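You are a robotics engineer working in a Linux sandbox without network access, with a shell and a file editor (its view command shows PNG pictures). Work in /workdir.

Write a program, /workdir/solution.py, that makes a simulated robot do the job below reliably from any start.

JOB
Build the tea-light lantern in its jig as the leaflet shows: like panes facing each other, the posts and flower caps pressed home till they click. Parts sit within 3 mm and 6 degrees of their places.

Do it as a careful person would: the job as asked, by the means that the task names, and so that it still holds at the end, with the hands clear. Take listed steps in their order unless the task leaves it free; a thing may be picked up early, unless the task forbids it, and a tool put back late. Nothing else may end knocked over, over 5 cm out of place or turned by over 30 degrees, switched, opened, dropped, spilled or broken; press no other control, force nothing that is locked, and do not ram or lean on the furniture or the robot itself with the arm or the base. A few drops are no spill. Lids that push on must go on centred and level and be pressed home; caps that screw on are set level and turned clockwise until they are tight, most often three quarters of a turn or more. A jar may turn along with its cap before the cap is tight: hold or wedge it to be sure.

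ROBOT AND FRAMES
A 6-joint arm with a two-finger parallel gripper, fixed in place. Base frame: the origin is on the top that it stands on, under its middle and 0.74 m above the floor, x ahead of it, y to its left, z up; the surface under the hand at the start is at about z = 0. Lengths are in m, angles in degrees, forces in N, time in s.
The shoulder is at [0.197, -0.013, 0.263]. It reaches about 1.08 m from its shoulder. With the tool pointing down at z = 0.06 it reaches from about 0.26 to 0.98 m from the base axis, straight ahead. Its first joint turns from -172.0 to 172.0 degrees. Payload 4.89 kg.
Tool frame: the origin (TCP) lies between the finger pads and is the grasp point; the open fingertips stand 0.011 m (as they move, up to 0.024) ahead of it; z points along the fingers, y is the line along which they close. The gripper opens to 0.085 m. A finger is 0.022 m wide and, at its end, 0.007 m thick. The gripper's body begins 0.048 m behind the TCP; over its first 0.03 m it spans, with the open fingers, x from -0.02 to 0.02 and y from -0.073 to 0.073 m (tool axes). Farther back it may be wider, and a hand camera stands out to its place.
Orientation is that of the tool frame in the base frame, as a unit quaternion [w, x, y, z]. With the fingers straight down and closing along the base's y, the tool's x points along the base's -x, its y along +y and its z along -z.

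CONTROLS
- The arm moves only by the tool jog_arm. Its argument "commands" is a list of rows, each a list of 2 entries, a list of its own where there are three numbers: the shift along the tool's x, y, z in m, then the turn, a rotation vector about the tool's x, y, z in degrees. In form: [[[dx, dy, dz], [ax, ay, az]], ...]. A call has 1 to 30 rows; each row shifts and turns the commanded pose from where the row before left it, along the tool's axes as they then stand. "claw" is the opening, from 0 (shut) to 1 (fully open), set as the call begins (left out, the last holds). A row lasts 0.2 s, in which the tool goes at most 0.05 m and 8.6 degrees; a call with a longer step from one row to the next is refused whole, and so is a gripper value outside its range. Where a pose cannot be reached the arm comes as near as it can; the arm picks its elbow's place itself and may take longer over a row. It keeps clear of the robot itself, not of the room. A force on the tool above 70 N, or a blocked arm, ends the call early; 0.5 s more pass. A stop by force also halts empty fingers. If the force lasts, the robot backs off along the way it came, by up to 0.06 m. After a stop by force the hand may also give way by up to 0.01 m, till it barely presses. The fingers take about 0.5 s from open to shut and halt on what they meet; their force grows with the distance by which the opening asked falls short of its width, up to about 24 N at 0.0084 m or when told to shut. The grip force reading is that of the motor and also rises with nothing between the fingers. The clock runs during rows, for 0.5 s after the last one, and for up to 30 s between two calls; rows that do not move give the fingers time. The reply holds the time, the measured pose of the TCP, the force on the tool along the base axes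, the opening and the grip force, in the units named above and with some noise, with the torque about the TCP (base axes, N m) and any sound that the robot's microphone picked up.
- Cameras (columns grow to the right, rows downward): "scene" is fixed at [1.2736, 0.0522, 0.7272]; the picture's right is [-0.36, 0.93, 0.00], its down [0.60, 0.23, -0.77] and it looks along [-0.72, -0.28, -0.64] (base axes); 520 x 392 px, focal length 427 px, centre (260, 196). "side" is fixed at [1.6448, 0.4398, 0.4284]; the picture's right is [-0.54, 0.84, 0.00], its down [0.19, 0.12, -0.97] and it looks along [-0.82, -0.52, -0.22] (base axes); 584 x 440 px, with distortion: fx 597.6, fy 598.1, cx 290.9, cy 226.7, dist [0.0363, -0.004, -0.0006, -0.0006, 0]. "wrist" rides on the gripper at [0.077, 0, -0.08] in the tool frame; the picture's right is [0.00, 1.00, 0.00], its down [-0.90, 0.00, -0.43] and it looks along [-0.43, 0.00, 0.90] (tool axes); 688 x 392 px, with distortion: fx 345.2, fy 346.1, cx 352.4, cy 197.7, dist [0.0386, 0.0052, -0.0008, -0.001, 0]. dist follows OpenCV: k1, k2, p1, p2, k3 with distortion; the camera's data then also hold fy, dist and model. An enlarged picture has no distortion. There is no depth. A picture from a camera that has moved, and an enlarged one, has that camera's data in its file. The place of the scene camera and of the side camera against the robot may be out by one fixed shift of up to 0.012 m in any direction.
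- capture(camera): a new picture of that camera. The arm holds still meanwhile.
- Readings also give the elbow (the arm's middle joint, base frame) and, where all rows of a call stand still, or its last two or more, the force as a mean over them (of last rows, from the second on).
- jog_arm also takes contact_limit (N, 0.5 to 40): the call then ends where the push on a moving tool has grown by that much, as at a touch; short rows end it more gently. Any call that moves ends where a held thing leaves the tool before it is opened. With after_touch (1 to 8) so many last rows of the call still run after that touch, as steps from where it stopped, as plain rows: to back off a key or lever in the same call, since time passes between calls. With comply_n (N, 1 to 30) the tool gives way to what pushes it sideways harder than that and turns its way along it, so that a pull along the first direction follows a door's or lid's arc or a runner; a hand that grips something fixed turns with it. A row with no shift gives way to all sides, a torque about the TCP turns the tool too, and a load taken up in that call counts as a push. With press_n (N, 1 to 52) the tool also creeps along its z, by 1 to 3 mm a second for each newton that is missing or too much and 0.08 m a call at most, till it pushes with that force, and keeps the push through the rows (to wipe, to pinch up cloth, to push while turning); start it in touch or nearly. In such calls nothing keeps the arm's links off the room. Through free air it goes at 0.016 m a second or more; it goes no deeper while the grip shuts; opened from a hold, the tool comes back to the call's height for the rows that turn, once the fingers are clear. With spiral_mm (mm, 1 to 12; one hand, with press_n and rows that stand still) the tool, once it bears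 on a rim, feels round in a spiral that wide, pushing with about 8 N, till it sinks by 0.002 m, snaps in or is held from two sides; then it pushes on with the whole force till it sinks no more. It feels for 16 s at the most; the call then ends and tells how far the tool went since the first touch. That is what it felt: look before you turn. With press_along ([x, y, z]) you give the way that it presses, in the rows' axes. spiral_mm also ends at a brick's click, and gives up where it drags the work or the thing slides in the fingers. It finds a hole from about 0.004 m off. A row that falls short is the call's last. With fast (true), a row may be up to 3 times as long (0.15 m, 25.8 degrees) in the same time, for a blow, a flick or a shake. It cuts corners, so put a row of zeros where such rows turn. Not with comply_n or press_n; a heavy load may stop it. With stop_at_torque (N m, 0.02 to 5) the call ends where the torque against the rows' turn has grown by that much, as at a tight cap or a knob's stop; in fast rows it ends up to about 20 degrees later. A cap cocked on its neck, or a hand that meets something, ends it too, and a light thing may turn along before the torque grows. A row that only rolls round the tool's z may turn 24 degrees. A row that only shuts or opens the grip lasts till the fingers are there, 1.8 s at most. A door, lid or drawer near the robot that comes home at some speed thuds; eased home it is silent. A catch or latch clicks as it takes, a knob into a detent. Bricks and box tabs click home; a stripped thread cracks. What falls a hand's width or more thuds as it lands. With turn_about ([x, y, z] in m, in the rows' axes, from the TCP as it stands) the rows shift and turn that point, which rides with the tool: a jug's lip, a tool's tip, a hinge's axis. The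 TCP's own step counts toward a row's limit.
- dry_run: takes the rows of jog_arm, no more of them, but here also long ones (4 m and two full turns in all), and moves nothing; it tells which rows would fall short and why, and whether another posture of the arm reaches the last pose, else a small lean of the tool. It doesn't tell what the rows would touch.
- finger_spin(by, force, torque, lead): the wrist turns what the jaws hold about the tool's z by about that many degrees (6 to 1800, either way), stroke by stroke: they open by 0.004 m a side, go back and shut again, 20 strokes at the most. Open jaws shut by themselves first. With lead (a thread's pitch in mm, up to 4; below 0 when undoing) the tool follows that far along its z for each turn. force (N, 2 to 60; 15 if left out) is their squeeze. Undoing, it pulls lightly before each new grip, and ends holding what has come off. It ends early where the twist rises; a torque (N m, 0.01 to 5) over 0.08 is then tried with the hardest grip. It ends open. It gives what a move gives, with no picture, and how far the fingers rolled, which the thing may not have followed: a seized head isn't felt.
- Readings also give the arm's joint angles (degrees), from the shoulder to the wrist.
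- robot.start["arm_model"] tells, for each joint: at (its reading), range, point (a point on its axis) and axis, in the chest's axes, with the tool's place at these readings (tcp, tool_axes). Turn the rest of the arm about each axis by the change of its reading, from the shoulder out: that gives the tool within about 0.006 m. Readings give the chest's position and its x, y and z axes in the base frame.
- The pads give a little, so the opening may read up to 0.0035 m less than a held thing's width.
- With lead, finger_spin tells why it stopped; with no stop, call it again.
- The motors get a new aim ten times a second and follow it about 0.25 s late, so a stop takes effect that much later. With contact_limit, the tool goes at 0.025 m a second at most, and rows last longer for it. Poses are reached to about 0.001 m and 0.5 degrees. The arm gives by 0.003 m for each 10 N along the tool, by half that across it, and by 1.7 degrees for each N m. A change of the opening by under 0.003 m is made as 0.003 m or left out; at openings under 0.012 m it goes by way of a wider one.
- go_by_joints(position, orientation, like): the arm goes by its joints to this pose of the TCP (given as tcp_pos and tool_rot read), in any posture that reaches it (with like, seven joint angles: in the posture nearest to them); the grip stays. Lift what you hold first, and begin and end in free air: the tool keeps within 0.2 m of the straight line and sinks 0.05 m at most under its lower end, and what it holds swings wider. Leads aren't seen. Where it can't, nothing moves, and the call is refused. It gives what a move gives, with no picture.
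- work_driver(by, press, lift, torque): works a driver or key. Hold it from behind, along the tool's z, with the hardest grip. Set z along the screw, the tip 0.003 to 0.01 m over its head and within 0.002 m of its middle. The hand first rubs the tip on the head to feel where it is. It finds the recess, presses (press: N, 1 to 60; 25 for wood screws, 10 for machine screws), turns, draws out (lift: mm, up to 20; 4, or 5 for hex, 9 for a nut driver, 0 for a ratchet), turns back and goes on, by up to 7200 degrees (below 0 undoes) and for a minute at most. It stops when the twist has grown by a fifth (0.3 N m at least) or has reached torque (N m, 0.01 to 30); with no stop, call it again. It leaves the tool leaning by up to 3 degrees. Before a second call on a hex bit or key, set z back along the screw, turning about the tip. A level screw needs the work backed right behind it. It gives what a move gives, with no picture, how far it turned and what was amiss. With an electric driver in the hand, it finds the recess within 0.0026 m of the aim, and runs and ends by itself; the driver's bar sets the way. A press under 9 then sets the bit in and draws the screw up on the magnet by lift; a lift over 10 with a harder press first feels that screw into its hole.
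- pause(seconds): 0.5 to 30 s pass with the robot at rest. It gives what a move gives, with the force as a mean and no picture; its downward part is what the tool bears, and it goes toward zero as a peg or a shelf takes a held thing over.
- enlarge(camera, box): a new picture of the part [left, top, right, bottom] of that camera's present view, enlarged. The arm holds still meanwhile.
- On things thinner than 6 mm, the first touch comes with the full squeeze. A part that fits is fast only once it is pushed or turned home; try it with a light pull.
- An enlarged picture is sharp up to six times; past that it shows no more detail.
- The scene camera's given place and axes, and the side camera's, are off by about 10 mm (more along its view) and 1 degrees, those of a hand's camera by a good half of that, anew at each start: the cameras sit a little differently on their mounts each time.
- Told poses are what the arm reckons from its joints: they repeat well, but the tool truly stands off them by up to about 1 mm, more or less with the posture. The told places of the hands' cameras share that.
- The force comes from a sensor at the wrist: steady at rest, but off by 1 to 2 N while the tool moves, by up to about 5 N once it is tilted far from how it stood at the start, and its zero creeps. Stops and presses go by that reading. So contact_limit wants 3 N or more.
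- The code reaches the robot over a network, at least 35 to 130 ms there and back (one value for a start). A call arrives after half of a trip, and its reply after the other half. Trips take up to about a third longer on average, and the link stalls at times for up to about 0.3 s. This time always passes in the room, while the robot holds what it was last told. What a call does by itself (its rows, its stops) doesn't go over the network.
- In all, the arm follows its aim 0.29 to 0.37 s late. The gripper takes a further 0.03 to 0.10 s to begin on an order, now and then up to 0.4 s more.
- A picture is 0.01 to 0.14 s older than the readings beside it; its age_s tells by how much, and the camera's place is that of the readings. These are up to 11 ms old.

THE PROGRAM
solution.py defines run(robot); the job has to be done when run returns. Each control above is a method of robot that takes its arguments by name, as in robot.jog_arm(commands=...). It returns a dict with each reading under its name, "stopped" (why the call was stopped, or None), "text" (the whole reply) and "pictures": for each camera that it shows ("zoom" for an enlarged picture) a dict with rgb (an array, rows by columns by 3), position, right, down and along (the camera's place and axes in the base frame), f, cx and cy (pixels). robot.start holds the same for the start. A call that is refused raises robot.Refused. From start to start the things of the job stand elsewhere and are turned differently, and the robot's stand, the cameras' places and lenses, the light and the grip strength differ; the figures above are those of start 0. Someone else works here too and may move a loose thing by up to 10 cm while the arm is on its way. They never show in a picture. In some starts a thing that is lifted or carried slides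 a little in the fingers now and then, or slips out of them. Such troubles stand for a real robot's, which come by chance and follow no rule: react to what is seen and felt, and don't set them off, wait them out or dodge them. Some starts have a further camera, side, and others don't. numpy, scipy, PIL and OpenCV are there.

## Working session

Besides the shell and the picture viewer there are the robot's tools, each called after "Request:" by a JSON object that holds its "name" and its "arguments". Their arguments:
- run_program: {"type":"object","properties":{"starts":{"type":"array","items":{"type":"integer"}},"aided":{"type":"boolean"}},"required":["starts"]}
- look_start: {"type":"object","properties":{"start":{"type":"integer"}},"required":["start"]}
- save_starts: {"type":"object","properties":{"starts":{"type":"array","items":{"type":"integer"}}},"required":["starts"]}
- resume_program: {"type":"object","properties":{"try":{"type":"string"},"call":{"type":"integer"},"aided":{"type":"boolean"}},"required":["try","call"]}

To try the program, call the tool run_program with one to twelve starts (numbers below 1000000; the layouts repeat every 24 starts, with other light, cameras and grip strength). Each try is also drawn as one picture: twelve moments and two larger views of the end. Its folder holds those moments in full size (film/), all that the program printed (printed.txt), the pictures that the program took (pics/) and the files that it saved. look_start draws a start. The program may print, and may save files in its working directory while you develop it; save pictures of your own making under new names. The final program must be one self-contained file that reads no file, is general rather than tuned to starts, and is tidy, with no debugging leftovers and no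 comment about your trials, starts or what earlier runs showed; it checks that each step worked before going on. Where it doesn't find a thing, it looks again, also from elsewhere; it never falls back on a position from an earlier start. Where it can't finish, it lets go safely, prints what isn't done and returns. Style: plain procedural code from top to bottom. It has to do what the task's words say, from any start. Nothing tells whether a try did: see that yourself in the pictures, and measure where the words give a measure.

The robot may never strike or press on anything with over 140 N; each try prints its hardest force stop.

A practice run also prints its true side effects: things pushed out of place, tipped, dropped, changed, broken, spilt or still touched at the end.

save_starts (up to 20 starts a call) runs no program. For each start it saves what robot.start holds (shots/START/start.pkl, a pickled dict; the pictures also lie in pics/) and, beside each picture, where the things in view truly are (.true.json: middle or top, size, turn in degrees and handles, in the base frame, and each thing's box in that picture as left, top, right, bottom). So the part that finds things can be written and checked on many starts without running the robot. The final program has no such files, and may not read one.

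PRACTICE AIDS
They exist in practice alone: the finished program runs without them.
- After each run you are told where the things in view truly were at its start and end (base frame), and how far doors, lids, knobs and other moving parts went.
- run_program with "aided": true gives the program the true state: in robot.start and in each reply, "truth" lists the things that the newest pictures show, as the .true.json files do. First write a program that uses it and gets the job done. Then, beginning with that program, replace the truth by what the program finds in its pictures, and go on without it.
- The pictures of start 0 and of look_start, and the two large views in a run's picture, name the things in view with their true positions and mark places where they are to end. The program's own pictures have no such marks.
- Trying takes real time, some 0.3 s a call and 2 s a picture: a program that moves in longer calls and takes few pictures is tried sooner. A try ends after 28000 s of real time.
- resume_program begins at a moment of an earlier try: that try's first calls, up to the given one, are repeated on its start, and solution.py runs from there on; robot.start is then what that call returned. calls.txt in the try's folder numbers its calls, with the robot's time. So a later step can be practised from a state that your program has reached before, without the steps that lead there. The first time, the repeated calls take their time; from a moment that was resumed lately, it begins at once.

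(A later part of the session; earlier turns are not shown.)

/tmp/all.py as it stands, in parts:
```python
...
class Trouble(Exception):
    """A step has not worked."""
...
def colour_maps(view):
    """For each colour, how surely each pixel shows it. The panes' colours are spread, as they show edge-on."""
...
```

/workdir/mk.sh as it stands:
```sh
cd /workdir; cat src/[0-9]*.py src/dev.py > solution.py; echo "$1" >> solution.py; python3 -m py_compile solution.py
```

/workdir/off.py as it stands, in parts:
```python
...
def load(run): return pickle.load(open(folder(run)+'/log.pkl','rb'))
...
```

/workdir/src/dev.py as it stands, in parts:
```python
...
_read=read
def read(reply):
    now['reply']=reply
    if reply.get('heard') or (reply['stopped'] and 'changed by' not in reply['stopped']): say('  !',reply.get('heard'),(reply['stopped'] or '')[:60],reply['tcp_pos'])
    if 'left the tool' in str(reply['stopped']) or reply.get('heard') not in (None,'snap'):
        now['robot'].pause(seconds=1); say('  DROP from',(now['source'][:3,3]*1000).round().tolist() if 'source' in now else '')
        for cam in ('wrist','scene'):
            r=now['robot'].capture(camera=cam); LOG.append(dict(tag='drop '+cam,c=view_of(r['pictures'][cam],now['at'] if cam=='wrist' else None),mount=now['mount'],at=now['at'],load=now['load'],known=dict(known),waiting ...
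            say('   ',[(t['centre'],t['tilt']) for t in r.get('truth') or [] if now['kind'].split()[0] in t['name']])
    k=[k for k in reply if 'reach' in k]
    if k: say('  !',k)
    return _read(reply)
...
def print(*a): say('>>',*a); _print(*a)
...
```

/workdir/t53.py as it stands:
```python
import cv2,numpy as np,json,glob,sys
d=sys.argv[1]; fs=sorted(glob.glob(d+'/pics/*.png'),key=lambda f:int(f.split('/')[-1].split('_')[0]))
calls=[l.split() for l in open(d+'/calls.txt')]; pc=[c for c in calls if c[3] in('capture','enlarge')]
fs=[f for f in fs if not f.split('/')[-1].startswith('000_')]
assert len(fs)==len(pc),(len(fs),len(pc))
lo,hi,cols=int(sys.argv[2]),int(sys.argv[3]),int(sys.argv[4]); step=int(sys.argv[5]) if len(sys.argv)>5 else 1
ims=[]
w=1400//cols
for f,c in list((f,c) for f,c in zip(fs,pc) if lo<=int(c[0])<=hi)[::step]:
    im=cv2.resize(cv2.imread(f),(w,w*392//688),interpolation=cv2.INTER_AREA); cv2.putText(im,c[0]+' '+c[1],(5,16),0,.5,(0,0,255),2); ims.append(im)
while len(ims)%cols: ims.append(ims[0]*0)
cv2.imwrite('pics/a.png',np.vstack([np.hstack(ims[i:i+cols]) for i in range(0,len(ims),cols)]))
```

```bash
cd /workdir; cp final_c.py solution.py; cat src/20_edges.py src/25_search.py; cat ed.py; cat rep.py | head -40; ls runs | tail -5
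```

```text
# ---------------------------------------------------------------- pictures

def view_of(picture, tool=None):
    """A picture with its camera's told pose; for the wrist camera, with the tool's pose too."""
    view = dict(picture, told=pose(picture["position"]))
    view["told"][:3, :3] = Rotation.from_matrix(np.c_[picture["right"], picture["down"], picture["along"]]).as_matrix()
    if tool is not None:
        view["tool"] = pose(tool[:3, 3])
        view["tool"][:3, :3] = view["told"][:3, :3] @ LENS_AXES.T
    return view


def lens(view, mount=None):
    """The pose of a view's camera; mount is how the wrist camera sits off its nominal place."""
    if "tool" not in view:
        return view["told"]
    T = pose(LENS_AT)
    T[:3, :3] = LENS_AXES
    return view["tool"] @ T @ (now["mount"] if mount is None else mount)


def project(view, points, camera=None):
    d = carry(inverse(lens(view) if camera is None else camera), points)
    depth = np.maximum(d[..., 2], 1e-3)
    x, y = d[..., 0] / depth, d[..., 1] / depth
    if "dist" in view:
        k1, k2, p1, p2, k3 = view["dist"]
        r = np.minimum(x * x + y * y, 4.0)
        g = 1 + r * (k1 + r * (k2 + r * k3))
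        x, y = x * g + 2 * p1 * x * y + p2 * (r + 2 * x * x), y * g + p1 * (r + 2 * y * y) + 2 * p2 * x * y
    return np.stack([view["f"] * x + view["cx"] - 0.5, view.get("fy", view["f"]) * y + view["cy"] - 0.5], -1)


def in_picture(view, pixels):
    return np.all((pixels > 3) & (pixels < np.array(view["rgb"].shape[1::-1]) - 4), -1)


def snap(around=None, margin=0.008):
    """A wrist picture, enlarged round these points if any are given."""
    robot = now["robot"]
    if around is not None:
        frame = dict(now["frame"], tool=now["at"])
        pixels = project(frame, around)
        pad = margin * frame["f"] / np.linalg.norm(np.mean(around, 0) - lens(frame)[:3, 3])
        size = np.array(frame["rgb"].shape[1::-1], float)
        low, high = pixels.min(0) - pad, pixels.max(0) + pad
        half = size * np.clip(((high - low) / size).max(), 1 / 6, 1) / 2
        if half[0] < 0.45 * size[0]:
            middle = np.clip((low + high) / 2, half + 0.01, size - half - 0.01)
            reply = robot.enlarge(camera="wrist", box=[*(middle - half).tolist(), *(middle + half).tolist()])
            return view_of(reply["pictures"]["zoom"], now["at"])
    now["frame"] = robot.capture(camera="wrist")["pictures"]["wrist"]
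    return view_of(now["frame"], now["at"])


# ---------------------------------------------------------------- measuring things by their edges
# A row of an edge model is a point on an edge, the edge's direction, the way out across it, two
# directions that must face the camera (or zeros), and the colour that falls off on the way out.

BRIGHT, WARM, YELLOW, ANY = np.array([[0.4, 0.4, 0.2], [1.0, -0.6, -0.4], [0.4, 0.6, -0.7], [0, 0, 0]])
PINK, ORANGE, BLUE = np.array([[1.0, -1.0, 0.0], [0.8, -0.5, -0.6], [-0.6, -0.3, 0.9]])
ALWAYS, SIDE_SEEN, SIDE_HIDDEN = 0, 1, -1


def edge(start, end, out, colour, count=8, facing=(0, 0, 0), also_facing=(0, 0, 0)):
    start, end = np.array([start, end], float)
    along = (end - start) / np.linalg.norm(end - start)
    points = start + np.outer((np.arange(count) + 0.5) / count, end - start)
    return np.c_[points, np.tile(np.r_[along, out, facing, also_facing, colour], (count, 1))]


def oblong(middle, half_x, half_y, colour, count=8, when=ALWAYS, part=0.8):
    rows = []
    for out in np.array([[1, 0, 0], [0, 1, 0], [-1, 0, 0], [0, -1, 0]]):
        centre = middle + out * [half_x, half_y, 0]
        reach = np.cross(UP, out) * [half_x, half_y, 0] * part
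        rows.append(edge(centre - reach, centre + reach, out, colour, count, when * out))
    return np.vstack(rows)


def box_outline(middle, halves, colour):
    """The edges of a box where a face that is seen meets one that is hidden."""
    rows, faces = [], np.vstack([np.eye(3), -np.eye(3)])
    for seen in faces:
        for hidden in faces:
            centre, reach = middle + (seen + hidden) * halves, 0.85 * np.cross(seen, hidden) * halves
            if np.linalg.norm(reach) > 0.01:
                rows.append(edge(centre - reach, centre + reach, hidden, colour, 12, seen, -hidden))
    return np.vstack(rows)


def circle(middle, radius, colour, count=32, when=ALWAYS):
    angle = (np.arange(count) + 0.5) * 2 * np.pi / count
    out = np.c_[np.cos(angle), np.sin(angle), 0 * angle]
    return np.c_[middle + radius * out, np.cross(UP, out), out, when * out, 0 * out, np.tile(colour, (count, 1))]


def placed(T, model):
    turned = (model[:, 3:15].reshape(-1, 3) @ T[:3, :3].T).reshape(-1, 12)
    return np.c_[carry(T, model[:, :3]), turned, model[:, 15:]]


def all_round(model, turn=90):
    both = np.vstack([model, placed(np.diag([1.0, -1, 1, 1]), model)])
    return np.vstack([placed(spin(yaw), both) for yaw in range(0, 360, turn)])


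def shown(view, camera, model):
    """The rows of a model that face the camera: their pixels, the way out across them, and the pixels per m."""
    points = model[:, :3]
    sight = camera[:3, 3] - points
    pixels = project(view, points, camera)
    along, out = (project(view, points + 1e-4 * model[:, k:k + 3], camera) - pixels for k in (3, 6))
    across = along[:, ::-1] * [1, -1] / (np.linalg.norm(along, axis=1, keepdims=True) + 1e-12)
    across *= np.where(np.sum(across * out, 1, keepdims=True) < 0, -1, 1)
    facing = np.minimum(np.sum(model[:, 9:12] * sight, 1), np.sum(model[:, 12:15] * sight, 1)) >= 0
    rows = np.flatnonzero(facing & in_picture(view, pixels))
    return rows, pixels[rows], across[rows], view["f"] / np.median(np.abs(sight @ camera[:3, 2]))


def contrast(fall, colours):
    """How strongly falls of red, green and blue (last axis) show edges of these colours."""
    return np.where(colours.any(-1), np.sum(fall * colours, -1), 0.6 * np.linalg.norm(fall, axis=-1))


def find_edges(view, camera, model, reach):
    """Where a model's edges show within reach of their places: the rows found, their pixels and
    normals, the pixels per m, and how many rows ought to show."""
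    rows, pixels, across, scale = shown(view, camera, model)
    if not len(rows):
        return rows, pixels, across, scale, 0
    width = np.clip(reach * scale, 2.0, 60.0)
    steps = np.arange(-width - 2, width + 2.01, 0.5)
    image, each, along = view["rgb"].astype(np.float32), np.arange(len(rows)), across[:, ::-1] * [1, -1]
    profile = np.mean([cv2.remap(image, np.float32((pixels + k * along)[:, None] + steps[:, None] * across[:, None]),
                                 None, cv2.INTER_LINEAR, borderMode=cv2.BORDER_REPLICATE) for k in range(-2, 3)], 0)
    slope = contrast(-2 * gaussian_filter1d(profile, 2.0, axis=1, order=1), model[rows, None, 15:])
    best = (slope * (1 - 0.4 * (steps / width) ** 2))[:, 4:-4].argmax(1) + 4
    for _ in range(2):
        before, peak, after = (slope[each, best + k] for k in (-1, 0, 1))
        best = np.clip(best + (after > peak) - (before > peak), 1, len(steps) - 2)
    before, peak, after = (slope[each, best + k] for k in (-1, 0, 1))
    offset = steps[best] + 0.25 * (before - after) / np.minimum(before - 2 * peak + after, -1e-6)
    clear = (peak > 1.5) & (peak >= before) & (peak >= after)
    return rows[clear], (pixels + offset[:, None] * across)[clear], across[clear], scale, len(rows)


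def change(values):
    """The pose of three shifts in mm and three turns."""
    return pose(values[..., :3] / 1000, values[..., 3:6])


def scan(view, model, T, tries, grain):
    """Of these changes of a pose, which lie about a grain apart, how well each shows the edges."""
    rows, _, across, scale = shown(view, lens(view), placed(T, model))
    pixels = project(view, carry(T @ change(tries), model[rows, :3]))
    image = cv2.GaussianBlur(view["rgb"].astype(np.float32), (0, 0), max(0.7, 0.3 * grain * scale))
    last = np.array(image.shape[1::-1]) - 1
    aside = max(1, 0.5 * grain * scale) * across
    inside, outside = (np.clip(np.rint(there), 0, last).astype(int) for there in (pixels - aside, pixels + aside))
    fall = image[inside[..., 1], inside[..., 0]] - image[outside[..., 1], outside[..., 0]]
    return np.tanh(np.maximum(contrast(fall, model[rows, 15:]), 0) / 15).sum(1) / max(1, len(rows))


def rough_fits(views, model, T, spans):
    """For each view, the change of a pose within these spans at which the edges show best, and its grain.
    The views have to agree unless the mount is in doubt too."""
    levers = [np.linalg.norm(np.delete(model[:, :3], axis, 1), axis=1).max() for axis in range(3)]
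    for grain in np.arange(0.001, 0.01, 0.0005):
        steps = np.r_[[1000 * grain] * 3, np.degrees(grain / np.array(levers))]
        if np.prod(2 * (spans[:6] // steps) + 1) < 6000:
            break
    tries = grid(*(step * np.arange(-(span // step), span // step + 1) for span, step in zip(spans, steps)))
    evidence = np.array([scan(view, model, T, tries, grain) for view in views])
    if len(spans) == 6:
        evidence[:] = evidence.mean(0)
    return tries[np.argmax(evidence - 0.015 * np.sum((tries / np.maximum(spans[:6], 1e-6)) ** 2, 1), 1)], grain


def fit(views, model, T, spans):
    """Lay an edge model on the views. spans are how far its pose may be off along (mm) and about its
    own axes; six more of them fit the wrist camera's mount too. Gives the pose, the share of the
    edges that lie where it puts them, and the mount."""
    spans = np.array(spans, float)
    starts, grain = rough_fits(views, model, T, spans)
    values, free = np.r_[np.mean(starts, 0), np.zeros(6)], np.flatnonzero(spans)

    def varied(amounts):
        values[free] = amounts
        return T @ change(values[:6]), now["mount"] @ change(values[6:])

    def misses(amounts):
        moved, mount = varied(amounts)
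        parts = []
        for view, (rows, pixels, across, scale, _) in zip(views, found):
            expected = project(view, carry(moved, model[rows, :3]), lens(view, mount))
            parts.append(np.sum((expected - pixels) * across, 1) / scale * 1000)
        return np.concatenate(parts + [np.repeat(0.1 * amounts / spans[free], 50)])

    guesses, mount = [T @ change(start) for start in starts], now["mount"]
    for reach in np.geomspace(1.3 * grain, 0.0007, 3):
        found = [find_edges(view, lens(view, mount), placed(guessed, model), reach)
                 for view, guessed in zip(views, guesses)]
        if sum(len(rows) for rows, *_ in found) < 8:
            return T, 0.0, now["mount"]
        result = least_squares(misses, values[free], loss="cauchy", f_scale=200 * reach, xtol=1e-3, ftol=1e-4)
        moved, mount = varied(result.x)
        guesses = [moved] * len(views)
    limit = np.concatenate([np.full(len(rows), max(0.25 * min(2, len(views)), 600 / scale))
                            for rows, _, _, scale, _ in found])
    return moved, np.sum(np.abs(result.fun[:len(limit)]) < limit) / sum(count for *_, count in found), mount


def measure(model, T, spans):
    """Take a close picture and lay a model on it. Gives its pose, the share of its edges that show, and the view."""
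    view = snap(carry(T, model[:, :3]), 0.003 + max(spans[:3]) / 1000)
    return *fit([view], model, T, spans)[:2], view


# ---------------------------------------------------------------- finding things by their colours
# A colour is the mean and spread of log red/green, log blue/green and log brightness, each taken
# against the table's own. A look is a list of patches: the colours that some points may (or may not) show.

COLOURS = {"table": ((0.00, 0.00, 0.00), (0.10, 0.08, 0.35)), "dark": ((0.57, -0.22, -0.50), (0.10, 0.08, 0.28)),
           "wood": ((0.44, -0.29, 0.15), (0.07, 0.09, 0.25)), "post": ((0.58, -0.39, -0.15), (0.07, 0.09, 0.35)),
           "brass": ((0.56, -1.00, -0.35), (0.11, 0.28, 0.55)), "pink": ((0.66, 0.09, 0.27), (0.13, 0.07, 0.30)),
           "orange": ((0.82, -0.70, -0.05), (0.12, 0.20, 0.35)), "blue": ((-0.10, 0.45, -0.25), (0.16, 0.17, 0.40)),
           "white": ((0.31, 0.00, 0.35), (0.06, 0.06, 0.25)), "red": ((1.20, 0.10, -0.20), (0.30, 0.14, 0.45)),
           "gleam": ((0.30, -0.46, 0.36), (0.05, 0.16, 0.20)), "robot": ((0.26, 0.01, -0.80), (0.06, 0.06, 0.40))}


def table_colour(camera, shade):
    """The table's colour in a picture. The wall and the fingers may look greenish too, but less so."""
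    if camera not in now["table"]:
        neutral = shade[np.abs(shade[..., 1]) < 0.18]
        now["table"][camera] = np.median(neutral[neutral[:, 0] < np.percentile(neutral[:, 0], 10) + 0.12], 0)
    table = np.all(np.abs(shade - now["table"][camera])[..., :2] < 0.1, -1)
    if table.mean() > 0.02:
        now["table"][camera] = np.median(shade[table], 0)
    return now["table"][camera]


def colour_maps(view):
    """For each colour, how surely each pixel shows it. The panes' colours are spread, as they show edge-on."""
    if "maps" not in view:
        red, green, blue = np.moveaxis(np.log(cv2.GaussianBlur(view["rgb"].astype(np.float32), (0, 0), 0.6) + 10), 2, 0)
        shade = np.stack([red - green, blue - green, (red + green + blue) / 3], -1)
        shade -= table_colour("wrist" if "tool" in view else "scene", shade)
        odds = {name: (1 + np.sum(((shade - mean) / spread) ** 2, -1) / 6) ** -4.5
                for name, (mean, spread) in COLOURS.items()}
        total = sum(odds.values()) + 0.003
        view["maps"] = {name: np.float32(odds[name] / total) for name in odds}
        for name in ("orange", "blue"):
            view["maps"][name] = cv2.dilate(view["maps"][name], np.ones((5, 5)))
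    return view["maps"]


def likeness(view, look, poses):
    """How well a thing at each of these poses would match the view, from 0 to 1."""
    maps, camera = colour_maps(view), lens(view)
    score = np.ones(len(poses))
    for colours, points in look:
        alive = np.flatnonzero(score > 0.02)
        chance = np.minimum(1, sum(maps[name] for name in colours.split() if name != "not"))
        chance = np.pad(1 - chance if colours.startswith("not") else chance, 1, constant_values=0.2)
        pixels = np.rint(project(view, carry(poses[alive], points), camera))
        columns, rows = np.clip(pixels + 1, 0, np.array(chance.shape[::-1]) - 1).astype(int).T
        score[alive] *= chance[rows, columns].mean(0)
    return np.where(score > 0.02, score, 0) ** (1 / len(look))


def visible(view, look, T):
    """The share of a look that is in the picture and not behind the robot."""
    pixels = project(view, carry(T, np.vstack([points for _, points in look])))
    columns, rows = np.rint(pixels[in_picture(view, pixels)]).astype(int).T
    return np.sum(colour_maps(view)["robot"][rows, columns] < 0.5) / len(pixels)


def search(view, look, period, near, radius, taken, step=0.008):
    """The best match of a look on the table, within a radius of a point and away from the poses
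    that are taken: its pose and its likeness."""
    def scores(look, places):
        return likeness(view, look, pose(places * [1, 1, 0], places * UP))

    across = np.arange(-radius, radius + step / 2, step)
    spots = grid(across, across, [0])
    spots = spots[np.linalg.norm(spots, axis=1) <= radius] + [*near[:2], 0]
    for T in taken:
        spots = spots[np.linalg.norm(spots - T[:3, 3], axis=1) > 0.1]
    spots = spots[scores([(look[0][0], look[0][1][:1])], spots) > 0.3]
    if not len(spots):
        return np.eye(4), 0.0
    places = copies(grid([0], [0], np.arange(0, period or 1, 10)), spots)
    rough = scores([(colours, points[::1 + len(points) // 12]) for colours, points in look], places)
    places = places[np.argsort(-rough)[:100]]
    for keep, shrink in ((12, 2), (4, 4), (2, 8), (1, 16)):
        places = places[np.argsort(-scores(look, places))[:keep]]
        moves = grid([-1, 0, 1], [-1, 0, 1], [-1, 0, 1] if period else [0]) * [step, step, 10] / shrink
        places = copies(np.vstack([moves, 2 * moves]), places)
    fine = scores(look, places)
    x, y, yaw = places[fine >= fine.max() - 0.002].mean(0)
    return pose((x, y, 0), yaw * UP), fine.max()


def likeness_in_all(views, look, poses):
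    return np.prod([0.1 + 0.9 * likeness(view, look, poses) for view in views], 0) ** (1 / len(views))


def search_in_space(views, look, attitudes, near, vacant):
    """The best few poses of a look in several views: at vacant places round a point, and leaning away
    from one of these attitudes by up to 60 degrees."""
    def scores(poses):
        upright = np.max(poses[:, 2, :3] @ attitudes[:, 2, :3].T, 1) > 0.5
        return likeness_in_all(views, look, poses) * upright * vacant(poses[:, :3, 3])

    colours, points = look[0]
    across, dice, count = np.arange(-0.18, 0.18, 0.005), np.random.default_rng(0), 15000
    spots = grid(near[0] + across, near[1] + across, np.arange(0.002, 0.16, 0.005))
    weights = likeness_in_all(views, [(colours, np.zeros((1, 3)))], pose(spots)) ** 6 / (spots[:, 2] + 0.02)
    spots = dice.choice(spots, 3 * count, p=weights / weights.sum())
    poses = (pose(spots[np.argsort(~vacant(spots))[:count]], dice.normal(0, 8, (count, 3)))
             @ pose(turn=dice.uniform(0, 360, (count, 1)) * UP) @ dice.choice(attitudes, count)
             @ pose(-dice.choice(points, count)))
    poses = poses[np.argsort(-scores(poses))[:80]]
    scales = [1000 * np.abs(points).max()] * 3 + [40] * 3
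    for spread in np.geomspace(0.4, 0.02, 20):
        moves = dice.normal(size=(30, 6)) * scales * np.linspace(0, spread, 30)[:, None]
        tries = poses[:, None] @ change(moves)
        poses = tries[np.arange(len(poses)), scores(tries.reshape(-1, 4, 4)).reshape(len(poses), -1).argmax(1)]
    best = []
    for T in poses[np.argsort(-scores(poses))]:
        if all(gap(T, other) > 0.01 for other in best):
            best.append(T)
    return best[:6]


def ring(radius, z, count=16):
    return circle(z * UP, radius, ANY, count)[:, :3]


def disc(radius, z):
    return np.vstack([z * UP, ring(radius / 2, z, 7), ring(radius, z)])


def outline(half_x, half_y, z):
    return oblong(z * UP, half_x, half_y, ANY, 11, part=1.0)[:, :3]
import glob
def rep(a,b,count=1):
    hits=[f for f in sorted(glob.glob('/workdir/src/*.py')) if a in open(f).read()]
    if len(hits)>1: hits=[h for h in hits if "dev" not in h]
    assert len(hits)==1,(a[:60],hits)
    s=open(hits[0]).read(); assert count==0 or s.count(a)==count,(a[:60],s.count(a)); open(hits[0],'w').write(s.replace(a,b))
def redef(name,new):
    import re
    for f in sorted(glob.glob('/workdir/src/[0-9]*.py')):
        s=open(f).read(); m=re.search(r'^def '+name+r'\(.*?(?=^\S|\Z)',s,re.S|re.M)
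        if m:
            tail=m.group(0)[len(m.group(0).rstrip('\n')):]
            open(f,'w').write(s[:m.start()]+(new.strip('\n')+tail if new.strip() else '')+s[m.end():]); return
    raise KeyError(name)
"""compact report of runs: anomalies only"""
import sys,re,glob
for d in sorted(glob.glob(f'/workdir/runs/{int(sys.argv[1]):03d}_start*'),key=lambda d:int(d.split('start')[1])):
    if len(sys.argv)>2 and d.split('start')[1] not in sys.argv[2:]: continue
    print('==',d.split('/')[-1]); kind=''; drop=0
    try: lines=open(d+'/out.txt').read().split('\n')
    except FileNotFoundError: continue
    for l in lines:
        m=re.match(r'\s*\d+ (cup|tea light|post|pane|roof frame|cap) ?(\w*)$',l)
        if m: kind=m.group(1)[:4]; continue
        show='>>' in l or 'Error' in l or ('!' in l and 'snap' not in l and 'sank' not in l) or 'DROP' in l or 'spiral' in l or drop>0 or 'NOTE' in l
        drop=2 if 'DROP' in l else drop-1
        m=re.search(r'#\d+ (approach|measure_load|is_seated|measure_lantern) (\[.*?\]) (\[.*?\]) ([\d.]+)(?:.*true-est (\[.*?\]) t(\d+))?',l)
        if m:
            p,r,s=eval(m.group(2)),eval(m.group(3)),float(m.group(4)); t=eval(m.group(5)) if m.group(5) else [0,0,0]
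            mx=lambda a:max(map(abs,a))
            if m.group(1)=='approach': show|=s<.55 or mx(t)>2.2 or mx(p)>4
            if m.group(1)=='measure_load': show|=s<.55 or mx(t[:2])>2.2 or abs(t[2])>3.5 or mx(p)>2.5 or mx(r)>1.3
            if m.group(1)=='is_seated': show|=s<.35 or mx(p)>1.6
            if m.group(1)=='measure_lantern': show|=mx(p)>1.2 or s<.25
        m=re.search(r'#\d+ look \w+ +([\d.]+)',l)
        if m: show|=float(m.group(1))<.66
        m=re.search(r'set_in touch \w+ (\[.*?\])',l)
        if m and kind!='post': show|=eval(m.group(1))[2]>3.5
        if re.search(r'press_home (28|36)',l): show=True
        if show: print(kind,re.sub(r' +',' ',l.replace(', ',','))[:170])
060_start155
060_start156
060_start157
061_start150
062_start150
```

```bash
cd /workdir; cat >> src/dev.py <<'E'

STATE=None; PLANT=None
def restore(robot):
    import copy
    L=pickle.load(open(STATE[0],'rb')); e=[e for e in L if e.get('step')==STATE[1] and (e['load'] or not STATE[2])][0]
    known.update(e['known']); waiting.update(e['waiting']); built.extend(STEPS[:STATE[1]]); now['mount']=e['mount']
    for n in list(PARTS)+['leaflet','foot']: seen_in[n]=e['c']
    now.update(k=STATE[1],kind=STEPS[STATE[1]]['kind'],seat=STEPS[STATE[1]]['seat'],frame=robot.capture(camera='wrist')['pictures']['wrist'])
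    now['table']['wrist']=None; now['table'].clear(); colour_maps({k:v for k,v in L[0]['c'].items() if k!='maps'})
    return e,[x for x in L if x.get('step')==STATE[1] and x['tag'].startswith('approach')][0]
_survey2=survey
def survey():
    if not STATE: return _survey2()
    now['restored']=restore(now['robot'])
_install3=install
def install(part):
    if STATE and [p is part for p in STEPS].index(True)<STATE[1]: return
    return _install3(part)
_fetch2=fetch
def fetch(part):
    if STATE and STATE[2] and 'restored' in now:
        e,a=now.pop('restored'); now.update(source=a['found'],trail=[a['found'][:3,3],now['at'][:3,3]]); raise Trouble('DEV resumed')
    return _fetch2(part)
E
python3 - <<'E'
import pickle,numpy as np
L=pickle.load(open('/workdir/runs/061_start150/log.pkl','rb'))
for e in L:
    if e.get('step')==12: print(e['tag'],e['t'],bool(e['load']),[ (e['known']['cap']@np.r_[s,1])[:3].round(3).tolist() for s in e['waiting']['cap']])
E
sed -n '292,312p' runs/060_start150/calls.txt; bash mk.sh "STATE=('/workdir/runs/061_start150/log.pkl',12,True); ONLY=[12]
_bts=bring_to_seat
N=[0]
def bring_to_seat(part):
    N[0]+=1
    if N[0]>2: raise KeyError('end')
    return _bts(part)"
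```

```text
look_at cap 412.0 False [[0.508, 0.112, 0.023], [0.46, 0.093, 0.023], [0.363, 0.055, 0.023]]
approach cap 415.6 False [[0.511, 0.112, 0.023], [0.463, 0.093, 0.023], [0.366, 0.055, 0.023]]
measure_load cap 425.6 True [[0.511, 0.112, 0.023], [0.366, 0.055, 0.023]]
measure_lantern cap 425.6 True [[0.511, 0.112, 0.023], [0.366, 0.055, 0.023]]
is_seated cap 433.2 False [[0.511, 0.112, 0.023], [0.366, 0.055, 0.023]]
292 448.5 s jog_arm
293 449.4 s jog_arm
294 453.6 s jog_arm
295 453.6 s capture
296 457.1 s jog_arm
297 457.1 s enlarge
298 458.1 s jog_arm
299 459.8 s jog_arm
300 461.6 s jog_arm
301 462.9 s jog_arm
302 463.8 s jog_arm
303 466.9 s jog_arm
304 468.0 s jog_arm
305 468.9 s jog_arm
306 470.8 s jog_arm
307 470.8 s enlarge
308 473.2 s jog_arm
309 473.2 s capture
310 478.1 s jog_arm
311 478.1 s capture
312 481.7 s jog_arm
```

Request:
{"name": "resume_program", "arguments": {"try": "060_start150", "call": 303, "aided": true}}

```text
start 150: the program ran to its end; ended at 469 s after 2 calls; force stops 0; side effects: none; picture: runs/063_start150/film.png
truly, at the start (base frame, m): brass cup middle [0.408, -0.417, 0.006], turned -55.0 degrees; pink tea light middle [0.271, -0.133, 0.008], turned -59.0 degrees; orange pane middle [0.801, -0.295, 0.054], turned -58.0 degrees; blue pane middle [0.861, -0.393, 0.054], turned -58.0 degrees; orange pane middle [0.91, -0.363, 0.054], turned -58.0 degrees; blue pane middle [0.849, -0.265, 0.054], turned -58.0 degrees; roof frame middle [0.453, -0.137, 0.011], turned -137.0 degrees; corner post middle [0.632, -0.52, 0.068], turned -28.0 degrees; corner post middle [0.68, -0.546, 0.068], turned -28.0 degrees; corner post middle [0.728, -0.572, 0.068], turned -28.0 degrees; corner post middle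 [0.777, -0.598, 0.068], turned -28.0 degrees; flower cap middle [0.364, 0.054, 0.026], turned -69.0 degrees; flower cap middle [0.412, 0.073, 0.026], turned -19.0 degrees; flower cap middle [0.46, 0.092, 0.026], turned 31.0 degrees; flower cap middle [0.509, 0.111, 0.026], turned 81.0 degrees; lantern foot middle [0.591, -0.258, 0.02], turned -45.0 degrees
truly, at the end (base frame, m): brass cup middle [0.591, -0.258, 0.033], turned -14.0 degrees; pink tea light middle [0.591, -0.258, 0.037], turned -77.0 degrees; orange pane middle [0.625, -0.225, 0.075], turned -45.0 degrees; blue pane middle [0.625, -0.292, 0.075], turned -135.0 degrees; orange pane middle [0.556, -0.292, 0.075], turned -45.0 degrees; blue pane middle [0.557, -0.225, 0.075], turned -135.0 degrees; roof frame middle [0.59, -0.258, 0.136], turned -135.0 degrees; corner post middle [0.591, -0.19, 0.075], turned -45.0 degrees; corner post middle [0.659, -0.258, 0.075], turned -45.0 degrees; corner post middle [0.523, -0.258, 0.075], turned -45.0 degrees; corner post middle [0.591, -0.326, 0.075], turned 45.0 degrees; flower cap middle [0.364, 0.054, 0.026], turned -69.0 degrees; flower cap middle [0.658, -0.258, 0.144], turned -55.0 degrees; flower cap middle [0.634, -0.204, 0.029], turned -177.0 degrees; flower cap middle [0.509, 0.111, 0.026], turned 81.0 degrees; lantern foot middle [0.591, -0.258, 0.02], turned -45.0 degrees
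Traceback (most recent call last):
  File "solution.py", line 1503, in run
    try: _run(robot)
         ~~~~^^^^^^^
  File "solution.py", line 1394, in run
    read(robot.start)
    ~~~~^^^^^^^^^^^^^
  File "solution.py", line 1424, in read
    r=now['robot'].capture(camera=cam); LOG.append(dict(tag='drop '+cam,c=view_of(r['pictures'][cam],now['at'] if cam=='wrist' else None),mount=now['mount'],at=now['at'],load=now['load'],known=dict(known),waiting=dict(waiting),built=list(built),truth=r.get('truth'),t=reply['time_s']))
                                                                                                     ~~~^^^^^^
KeyError: 'at'
```

```bash
cd /workdir; python3 - <<'E'
s=open('src/dev.py').read()
s=s.replace("    now['reply']=reply\n","    now['reply']=reply\n    if 'at' not in now: return _read(reply)\n",1)
open('src/dev.py','w').write(s)
E
cat > lim.txt <<'E'
_bts=bring_to_seat
N=[0]
def bring_to_seat(part):
    N[0]+=1
    if N[0]>LIM: raise KeyError('end')
    return _bts(part)
E
bash mk.sh "STATE=('/workdir/runs/061_start150/log.pkl',12,True); ONLY=[12]; LIM=2
$(cat lim.txt)"
```

```text
(no output)
```

Request:
{"name": "resume_program", "arguments": {"try": "060_start150", "call": 303, "aided": true}}

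```text
start 150: the program ran to its end; ended at 481 s after 12 calls; force stops 0; side effects: none; picture: runs/064_start150/film.png
truly, at the start (base frame, m): brass cup middle [0.408, -0.417, 0.006], turned -55.0 degrees; pink tea light middle [0.271, -0.133, 0.008], turned -59.0 degrees; orange pane middle [0.801, -0.295, 0.054], turned -58.0 degrees; blue pane middle [0.861, -0.393, 0.054], turned -58.0 degrees; orange pane middle [0.91, -0.363, 0.054], turned -58.0 degrees; blue pane middle [0.849, -0.265, 0.054], turned -58.0 degrees; roof frame middle [0.453, -0.137, 0.011], turned -137.0 degrees; corner post middle [0.632, -0.52, 0.068], turned -28.0 degrees; corner post middle [0.68, -0.546, 0.068], turned -28.0 degrees; corner post middle [0.728, -0.572, 0.068], turned -28.0 degrees; corner post middle [0.777, -0.598, 0.068], turned -28.0 degrees; flower cap middle [0.364, 0.054, 0.026], turned -69.0 degrees; flower cap middle [0.412, 0.073, 0.026], turned -19.0 degrees; flower cap middle [0.46, 0.092, 0.026], turned 31.0 degrees; flower cap middle [0.509, 0.111, 0.026], turned 81.0 degrees; lantern foot middle [0.591, -0.258, 0.02], turned -45.0 degrees
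truly, at the end (base frame, m): brass cup middle [0.591, -0.258, 0.033], turned -14.0 degrees; pink tea light middle [0.591, -0.258, 0.037], turned -77.0 degrees; orange pane middle [0.625, -0.225, 0.075], turned -45.0 degrees; blue pane middle [0.625, -0.292, 0.075], turned -135.0 degrees; orange pane middle [0.556, -0.292, 0.075], turned -45.0 degrees; blue pane middle [0.557, -0.225, 0.075], turned -135.0 degrees; roof frame middle [0.59, -0.258, 0.136], turned -135.0 degrees; corner post middle [0.591, -0.19, 0.075], turned -45.0 degrees; corner post middle [0.659, -0.258, 0.075], turned -45.0 degrees; corner post middle [0.523, -0.258, 0.075], turned -45.0 degrees; corner post middle [0.591, -0.326, 0.075], turned 45.0 degrees; flower cap middle [0.364, 0.054, 0.026], turned -69.0 degrees; flower cap middle [0.658, -0.258, 0.144], turned -55.0 degrees; flower cap middle [0.59, -0.19, 0.144], turned -5.0 degrees; flower cap middle [0.509, 0.111, 0.026], turned 81.0 degrees; lantern foot middle [0.591, -0.258, 0.02], turned -45.0 degrees
The cap: DEV resumed.
The lantern is built.
```

```bash
cd /workdir; cut -c1-220 runs/064_start150/out.txt | head -40
```

```text
  468 cap 
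  468 >> The cap: DEV resumed.
  472   #0 is_seated [1.2, 0.2, 0.0] [0.0, 0.0, -0.0] 1.00 
  476    press_home touch True  172.6 [-0.1, 0.1, 1.3]
  477   ! snap  [0.5912, -0.1902, 0.171]
  477    press_home 20 False  171.0 [-2.9, 3.7, 16.8]
  479 >> The lantern is built.
cpu 1
```

Request:
{"name": "resume_program", "arguments": {"try": "060_start150", "call": 305, "aided": true}}

```text
start 150: the program ran to its end; ended at 483 s after 12 calls; force stops 0; side effects: none; picture: runs/065_start150/film.png
truly, at the start (base frame, m): brass cup middle [0.408, -0.417, 0.006], turned -55.0 degrees; pink tea light middle [0.271, -0.133, 0.008], turned -59.0 degrees; orange pane middle [0.801, -0.295, 0.054], turned -58.0 degrees; blue pane middle [0.861, -0.393, 0.054], turned -58.0 degrees; orange pane middle [0.91, -0.363, 0.054], turned -58.0 degrees; blue pane middle [0.849, -0.265, 0.054], turned -58.0 degrees; roof frame middle [0.453, -0.137, 0.011], turned -137.0 degrees; corner post middle [0.632, -0.52, 0.068], turned -28.0 degrees; corner post middle [0.68, -0.546, 0.068], turned -28.0 degrees; corner post middle [0.728, -0.572, 0.068], turned -28.0 degrees; corner post middle [0.777, -0.598, 0.068], turned -28.0 degrees; flower cap middle [0.364, 0.054, 0.026], turned -69.0 degrees; flower cap middle [0.412, 0.073, 0.026], turned -19.0 degrees; flower cap middle [0.46, 0.092, 0.026], turned 31.0 degrees; flower cap middle [0.509, 0.111, 0.026], turned 81.0 degrees; lantern foot middle [0.591, -0.258, 0.02], turned -45.0 degrees
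truly, at the end (base frame, m): brass cup middle [0.591, -0.258, 0.033], turned -14.0 degrees; pink tea light middle [0.591, -0.258, 0.037], turned -77.0 degrees; orange pane middle [0.625, -0.225, 0.075], turned -45.0 degrees; blue pane middle [0.625, -0.292, 0.075], turned -135.0 degrees; orange pane middle [0.556, -0.292, 0.075], turned -45.0 degrees; blue pane middle [0.557, -0.225, 0.075], turned -135.0 degrees; roof frame middle [0.59, -0.258, 0.136], turned -135.0 degrees; corner post middle [0.591, -0.19, 0.075], turned -45.0 degrees; corner post middle [0.659, -0.258, 0.075], turned -45.0 degrees; corner post middle [0.523, -0.258, 0.075], turned -45.0 degrees; corner post middle [0.591, -0.326, 0.075], turned 45.0 degrees; flower cap middle [0.364, 0.054, 0.026], turned -69.0 degrees; flower cap middle [0.658, -0.258, 0.144], turned -55.0 degrees; flower cap middle [0.59, -0.19, 0.144], turned -7.0 degrees; flower cap middle [0.509, 0.111, 0.026], turned 81.0 degrees; lantern foot middle [0.591, -0.258, 0.02], turned -45.0 degrees
The cap: DEV resumed.
The lantern is built.
```

```bash
cd /workdir; cut -c1-220 runs/065_start150/out.txt | head -40
```

```text
  470 cap 
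  470 >> The cap: DEV resumed.
  474   #0 is_seated [1.0, -0.1, 0.0] [0.0, 0.0, -0.0] 1.00 
  478    press_home touch True  172.4 [-0.4, 0.1, 1.6]
  479   ! snap  [0.5909, -0.1903, 0.1711]
  479    press_home 20 False  171.1 [-3.3, 2.5, 17.0]
  481 >> The lantern is built.
cpu 1
```

```bash
cd /workdir; python3 t53.py runs/060_start150 295 313 3 1; ls runs/063_start150/pics runs/065_start150/pics runs/065_start150/film; cat runs/065_start150/calls.txt | tail -16; python3 - <<'E'
import cv2,glob,numpy as np
a=cv2.imread('pics/a.png')
fs=[sorted(glob.glob(f'runs/{r}_start150/pics/*wrist*.png'))[-1] for r in ('063','064','065')]
print(fs)
b=np.hstack([cv2.resize(cv2.imread(f),(466,265)) for f in fs]); cv2.imwrite('pics/a.png',np.vstack([a,b]))
E
```

```text
runs/063_start150/pics:
348_wrist.json
348_wrist.png

runs/065_start150/film:
00_464s.png
01_464s.png
02_464s.png
03_464s.png
04_464s.png
05_464s.png
06_483s.png
07_483s.png
08_483s.png
09_483s.png
10_483s.png
11_483s.png

runs/065_start150/pics:
350_wrist.json
350_wrist.png
354_zoom.json
354_zoom.png
302 463.8 s jog_arm
303 467.8 s jog_arm
304 468.7 s jog_arm
305 469.6 s jog_arm
306 469.6 s capture
307 471.0 s jog_arm
308 471.9 s jog_arm
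309 474.0 s jog_arm
310 474.0 s enlarge
311 476.1 s jog_arm
312 477.7 s jog_arm
313 479.0 s jog_arm
314 479.9 s jog_arm
315 481.2 s jog_arm
316 482.4 s jog_arm
317 483.3 s jog_arm
['runs/063_start150/pics/348_wrist.png', 'runs/064_start150/pics/348_wrist.png', 'runs/065_start150/pics/350_wrist.png']
```

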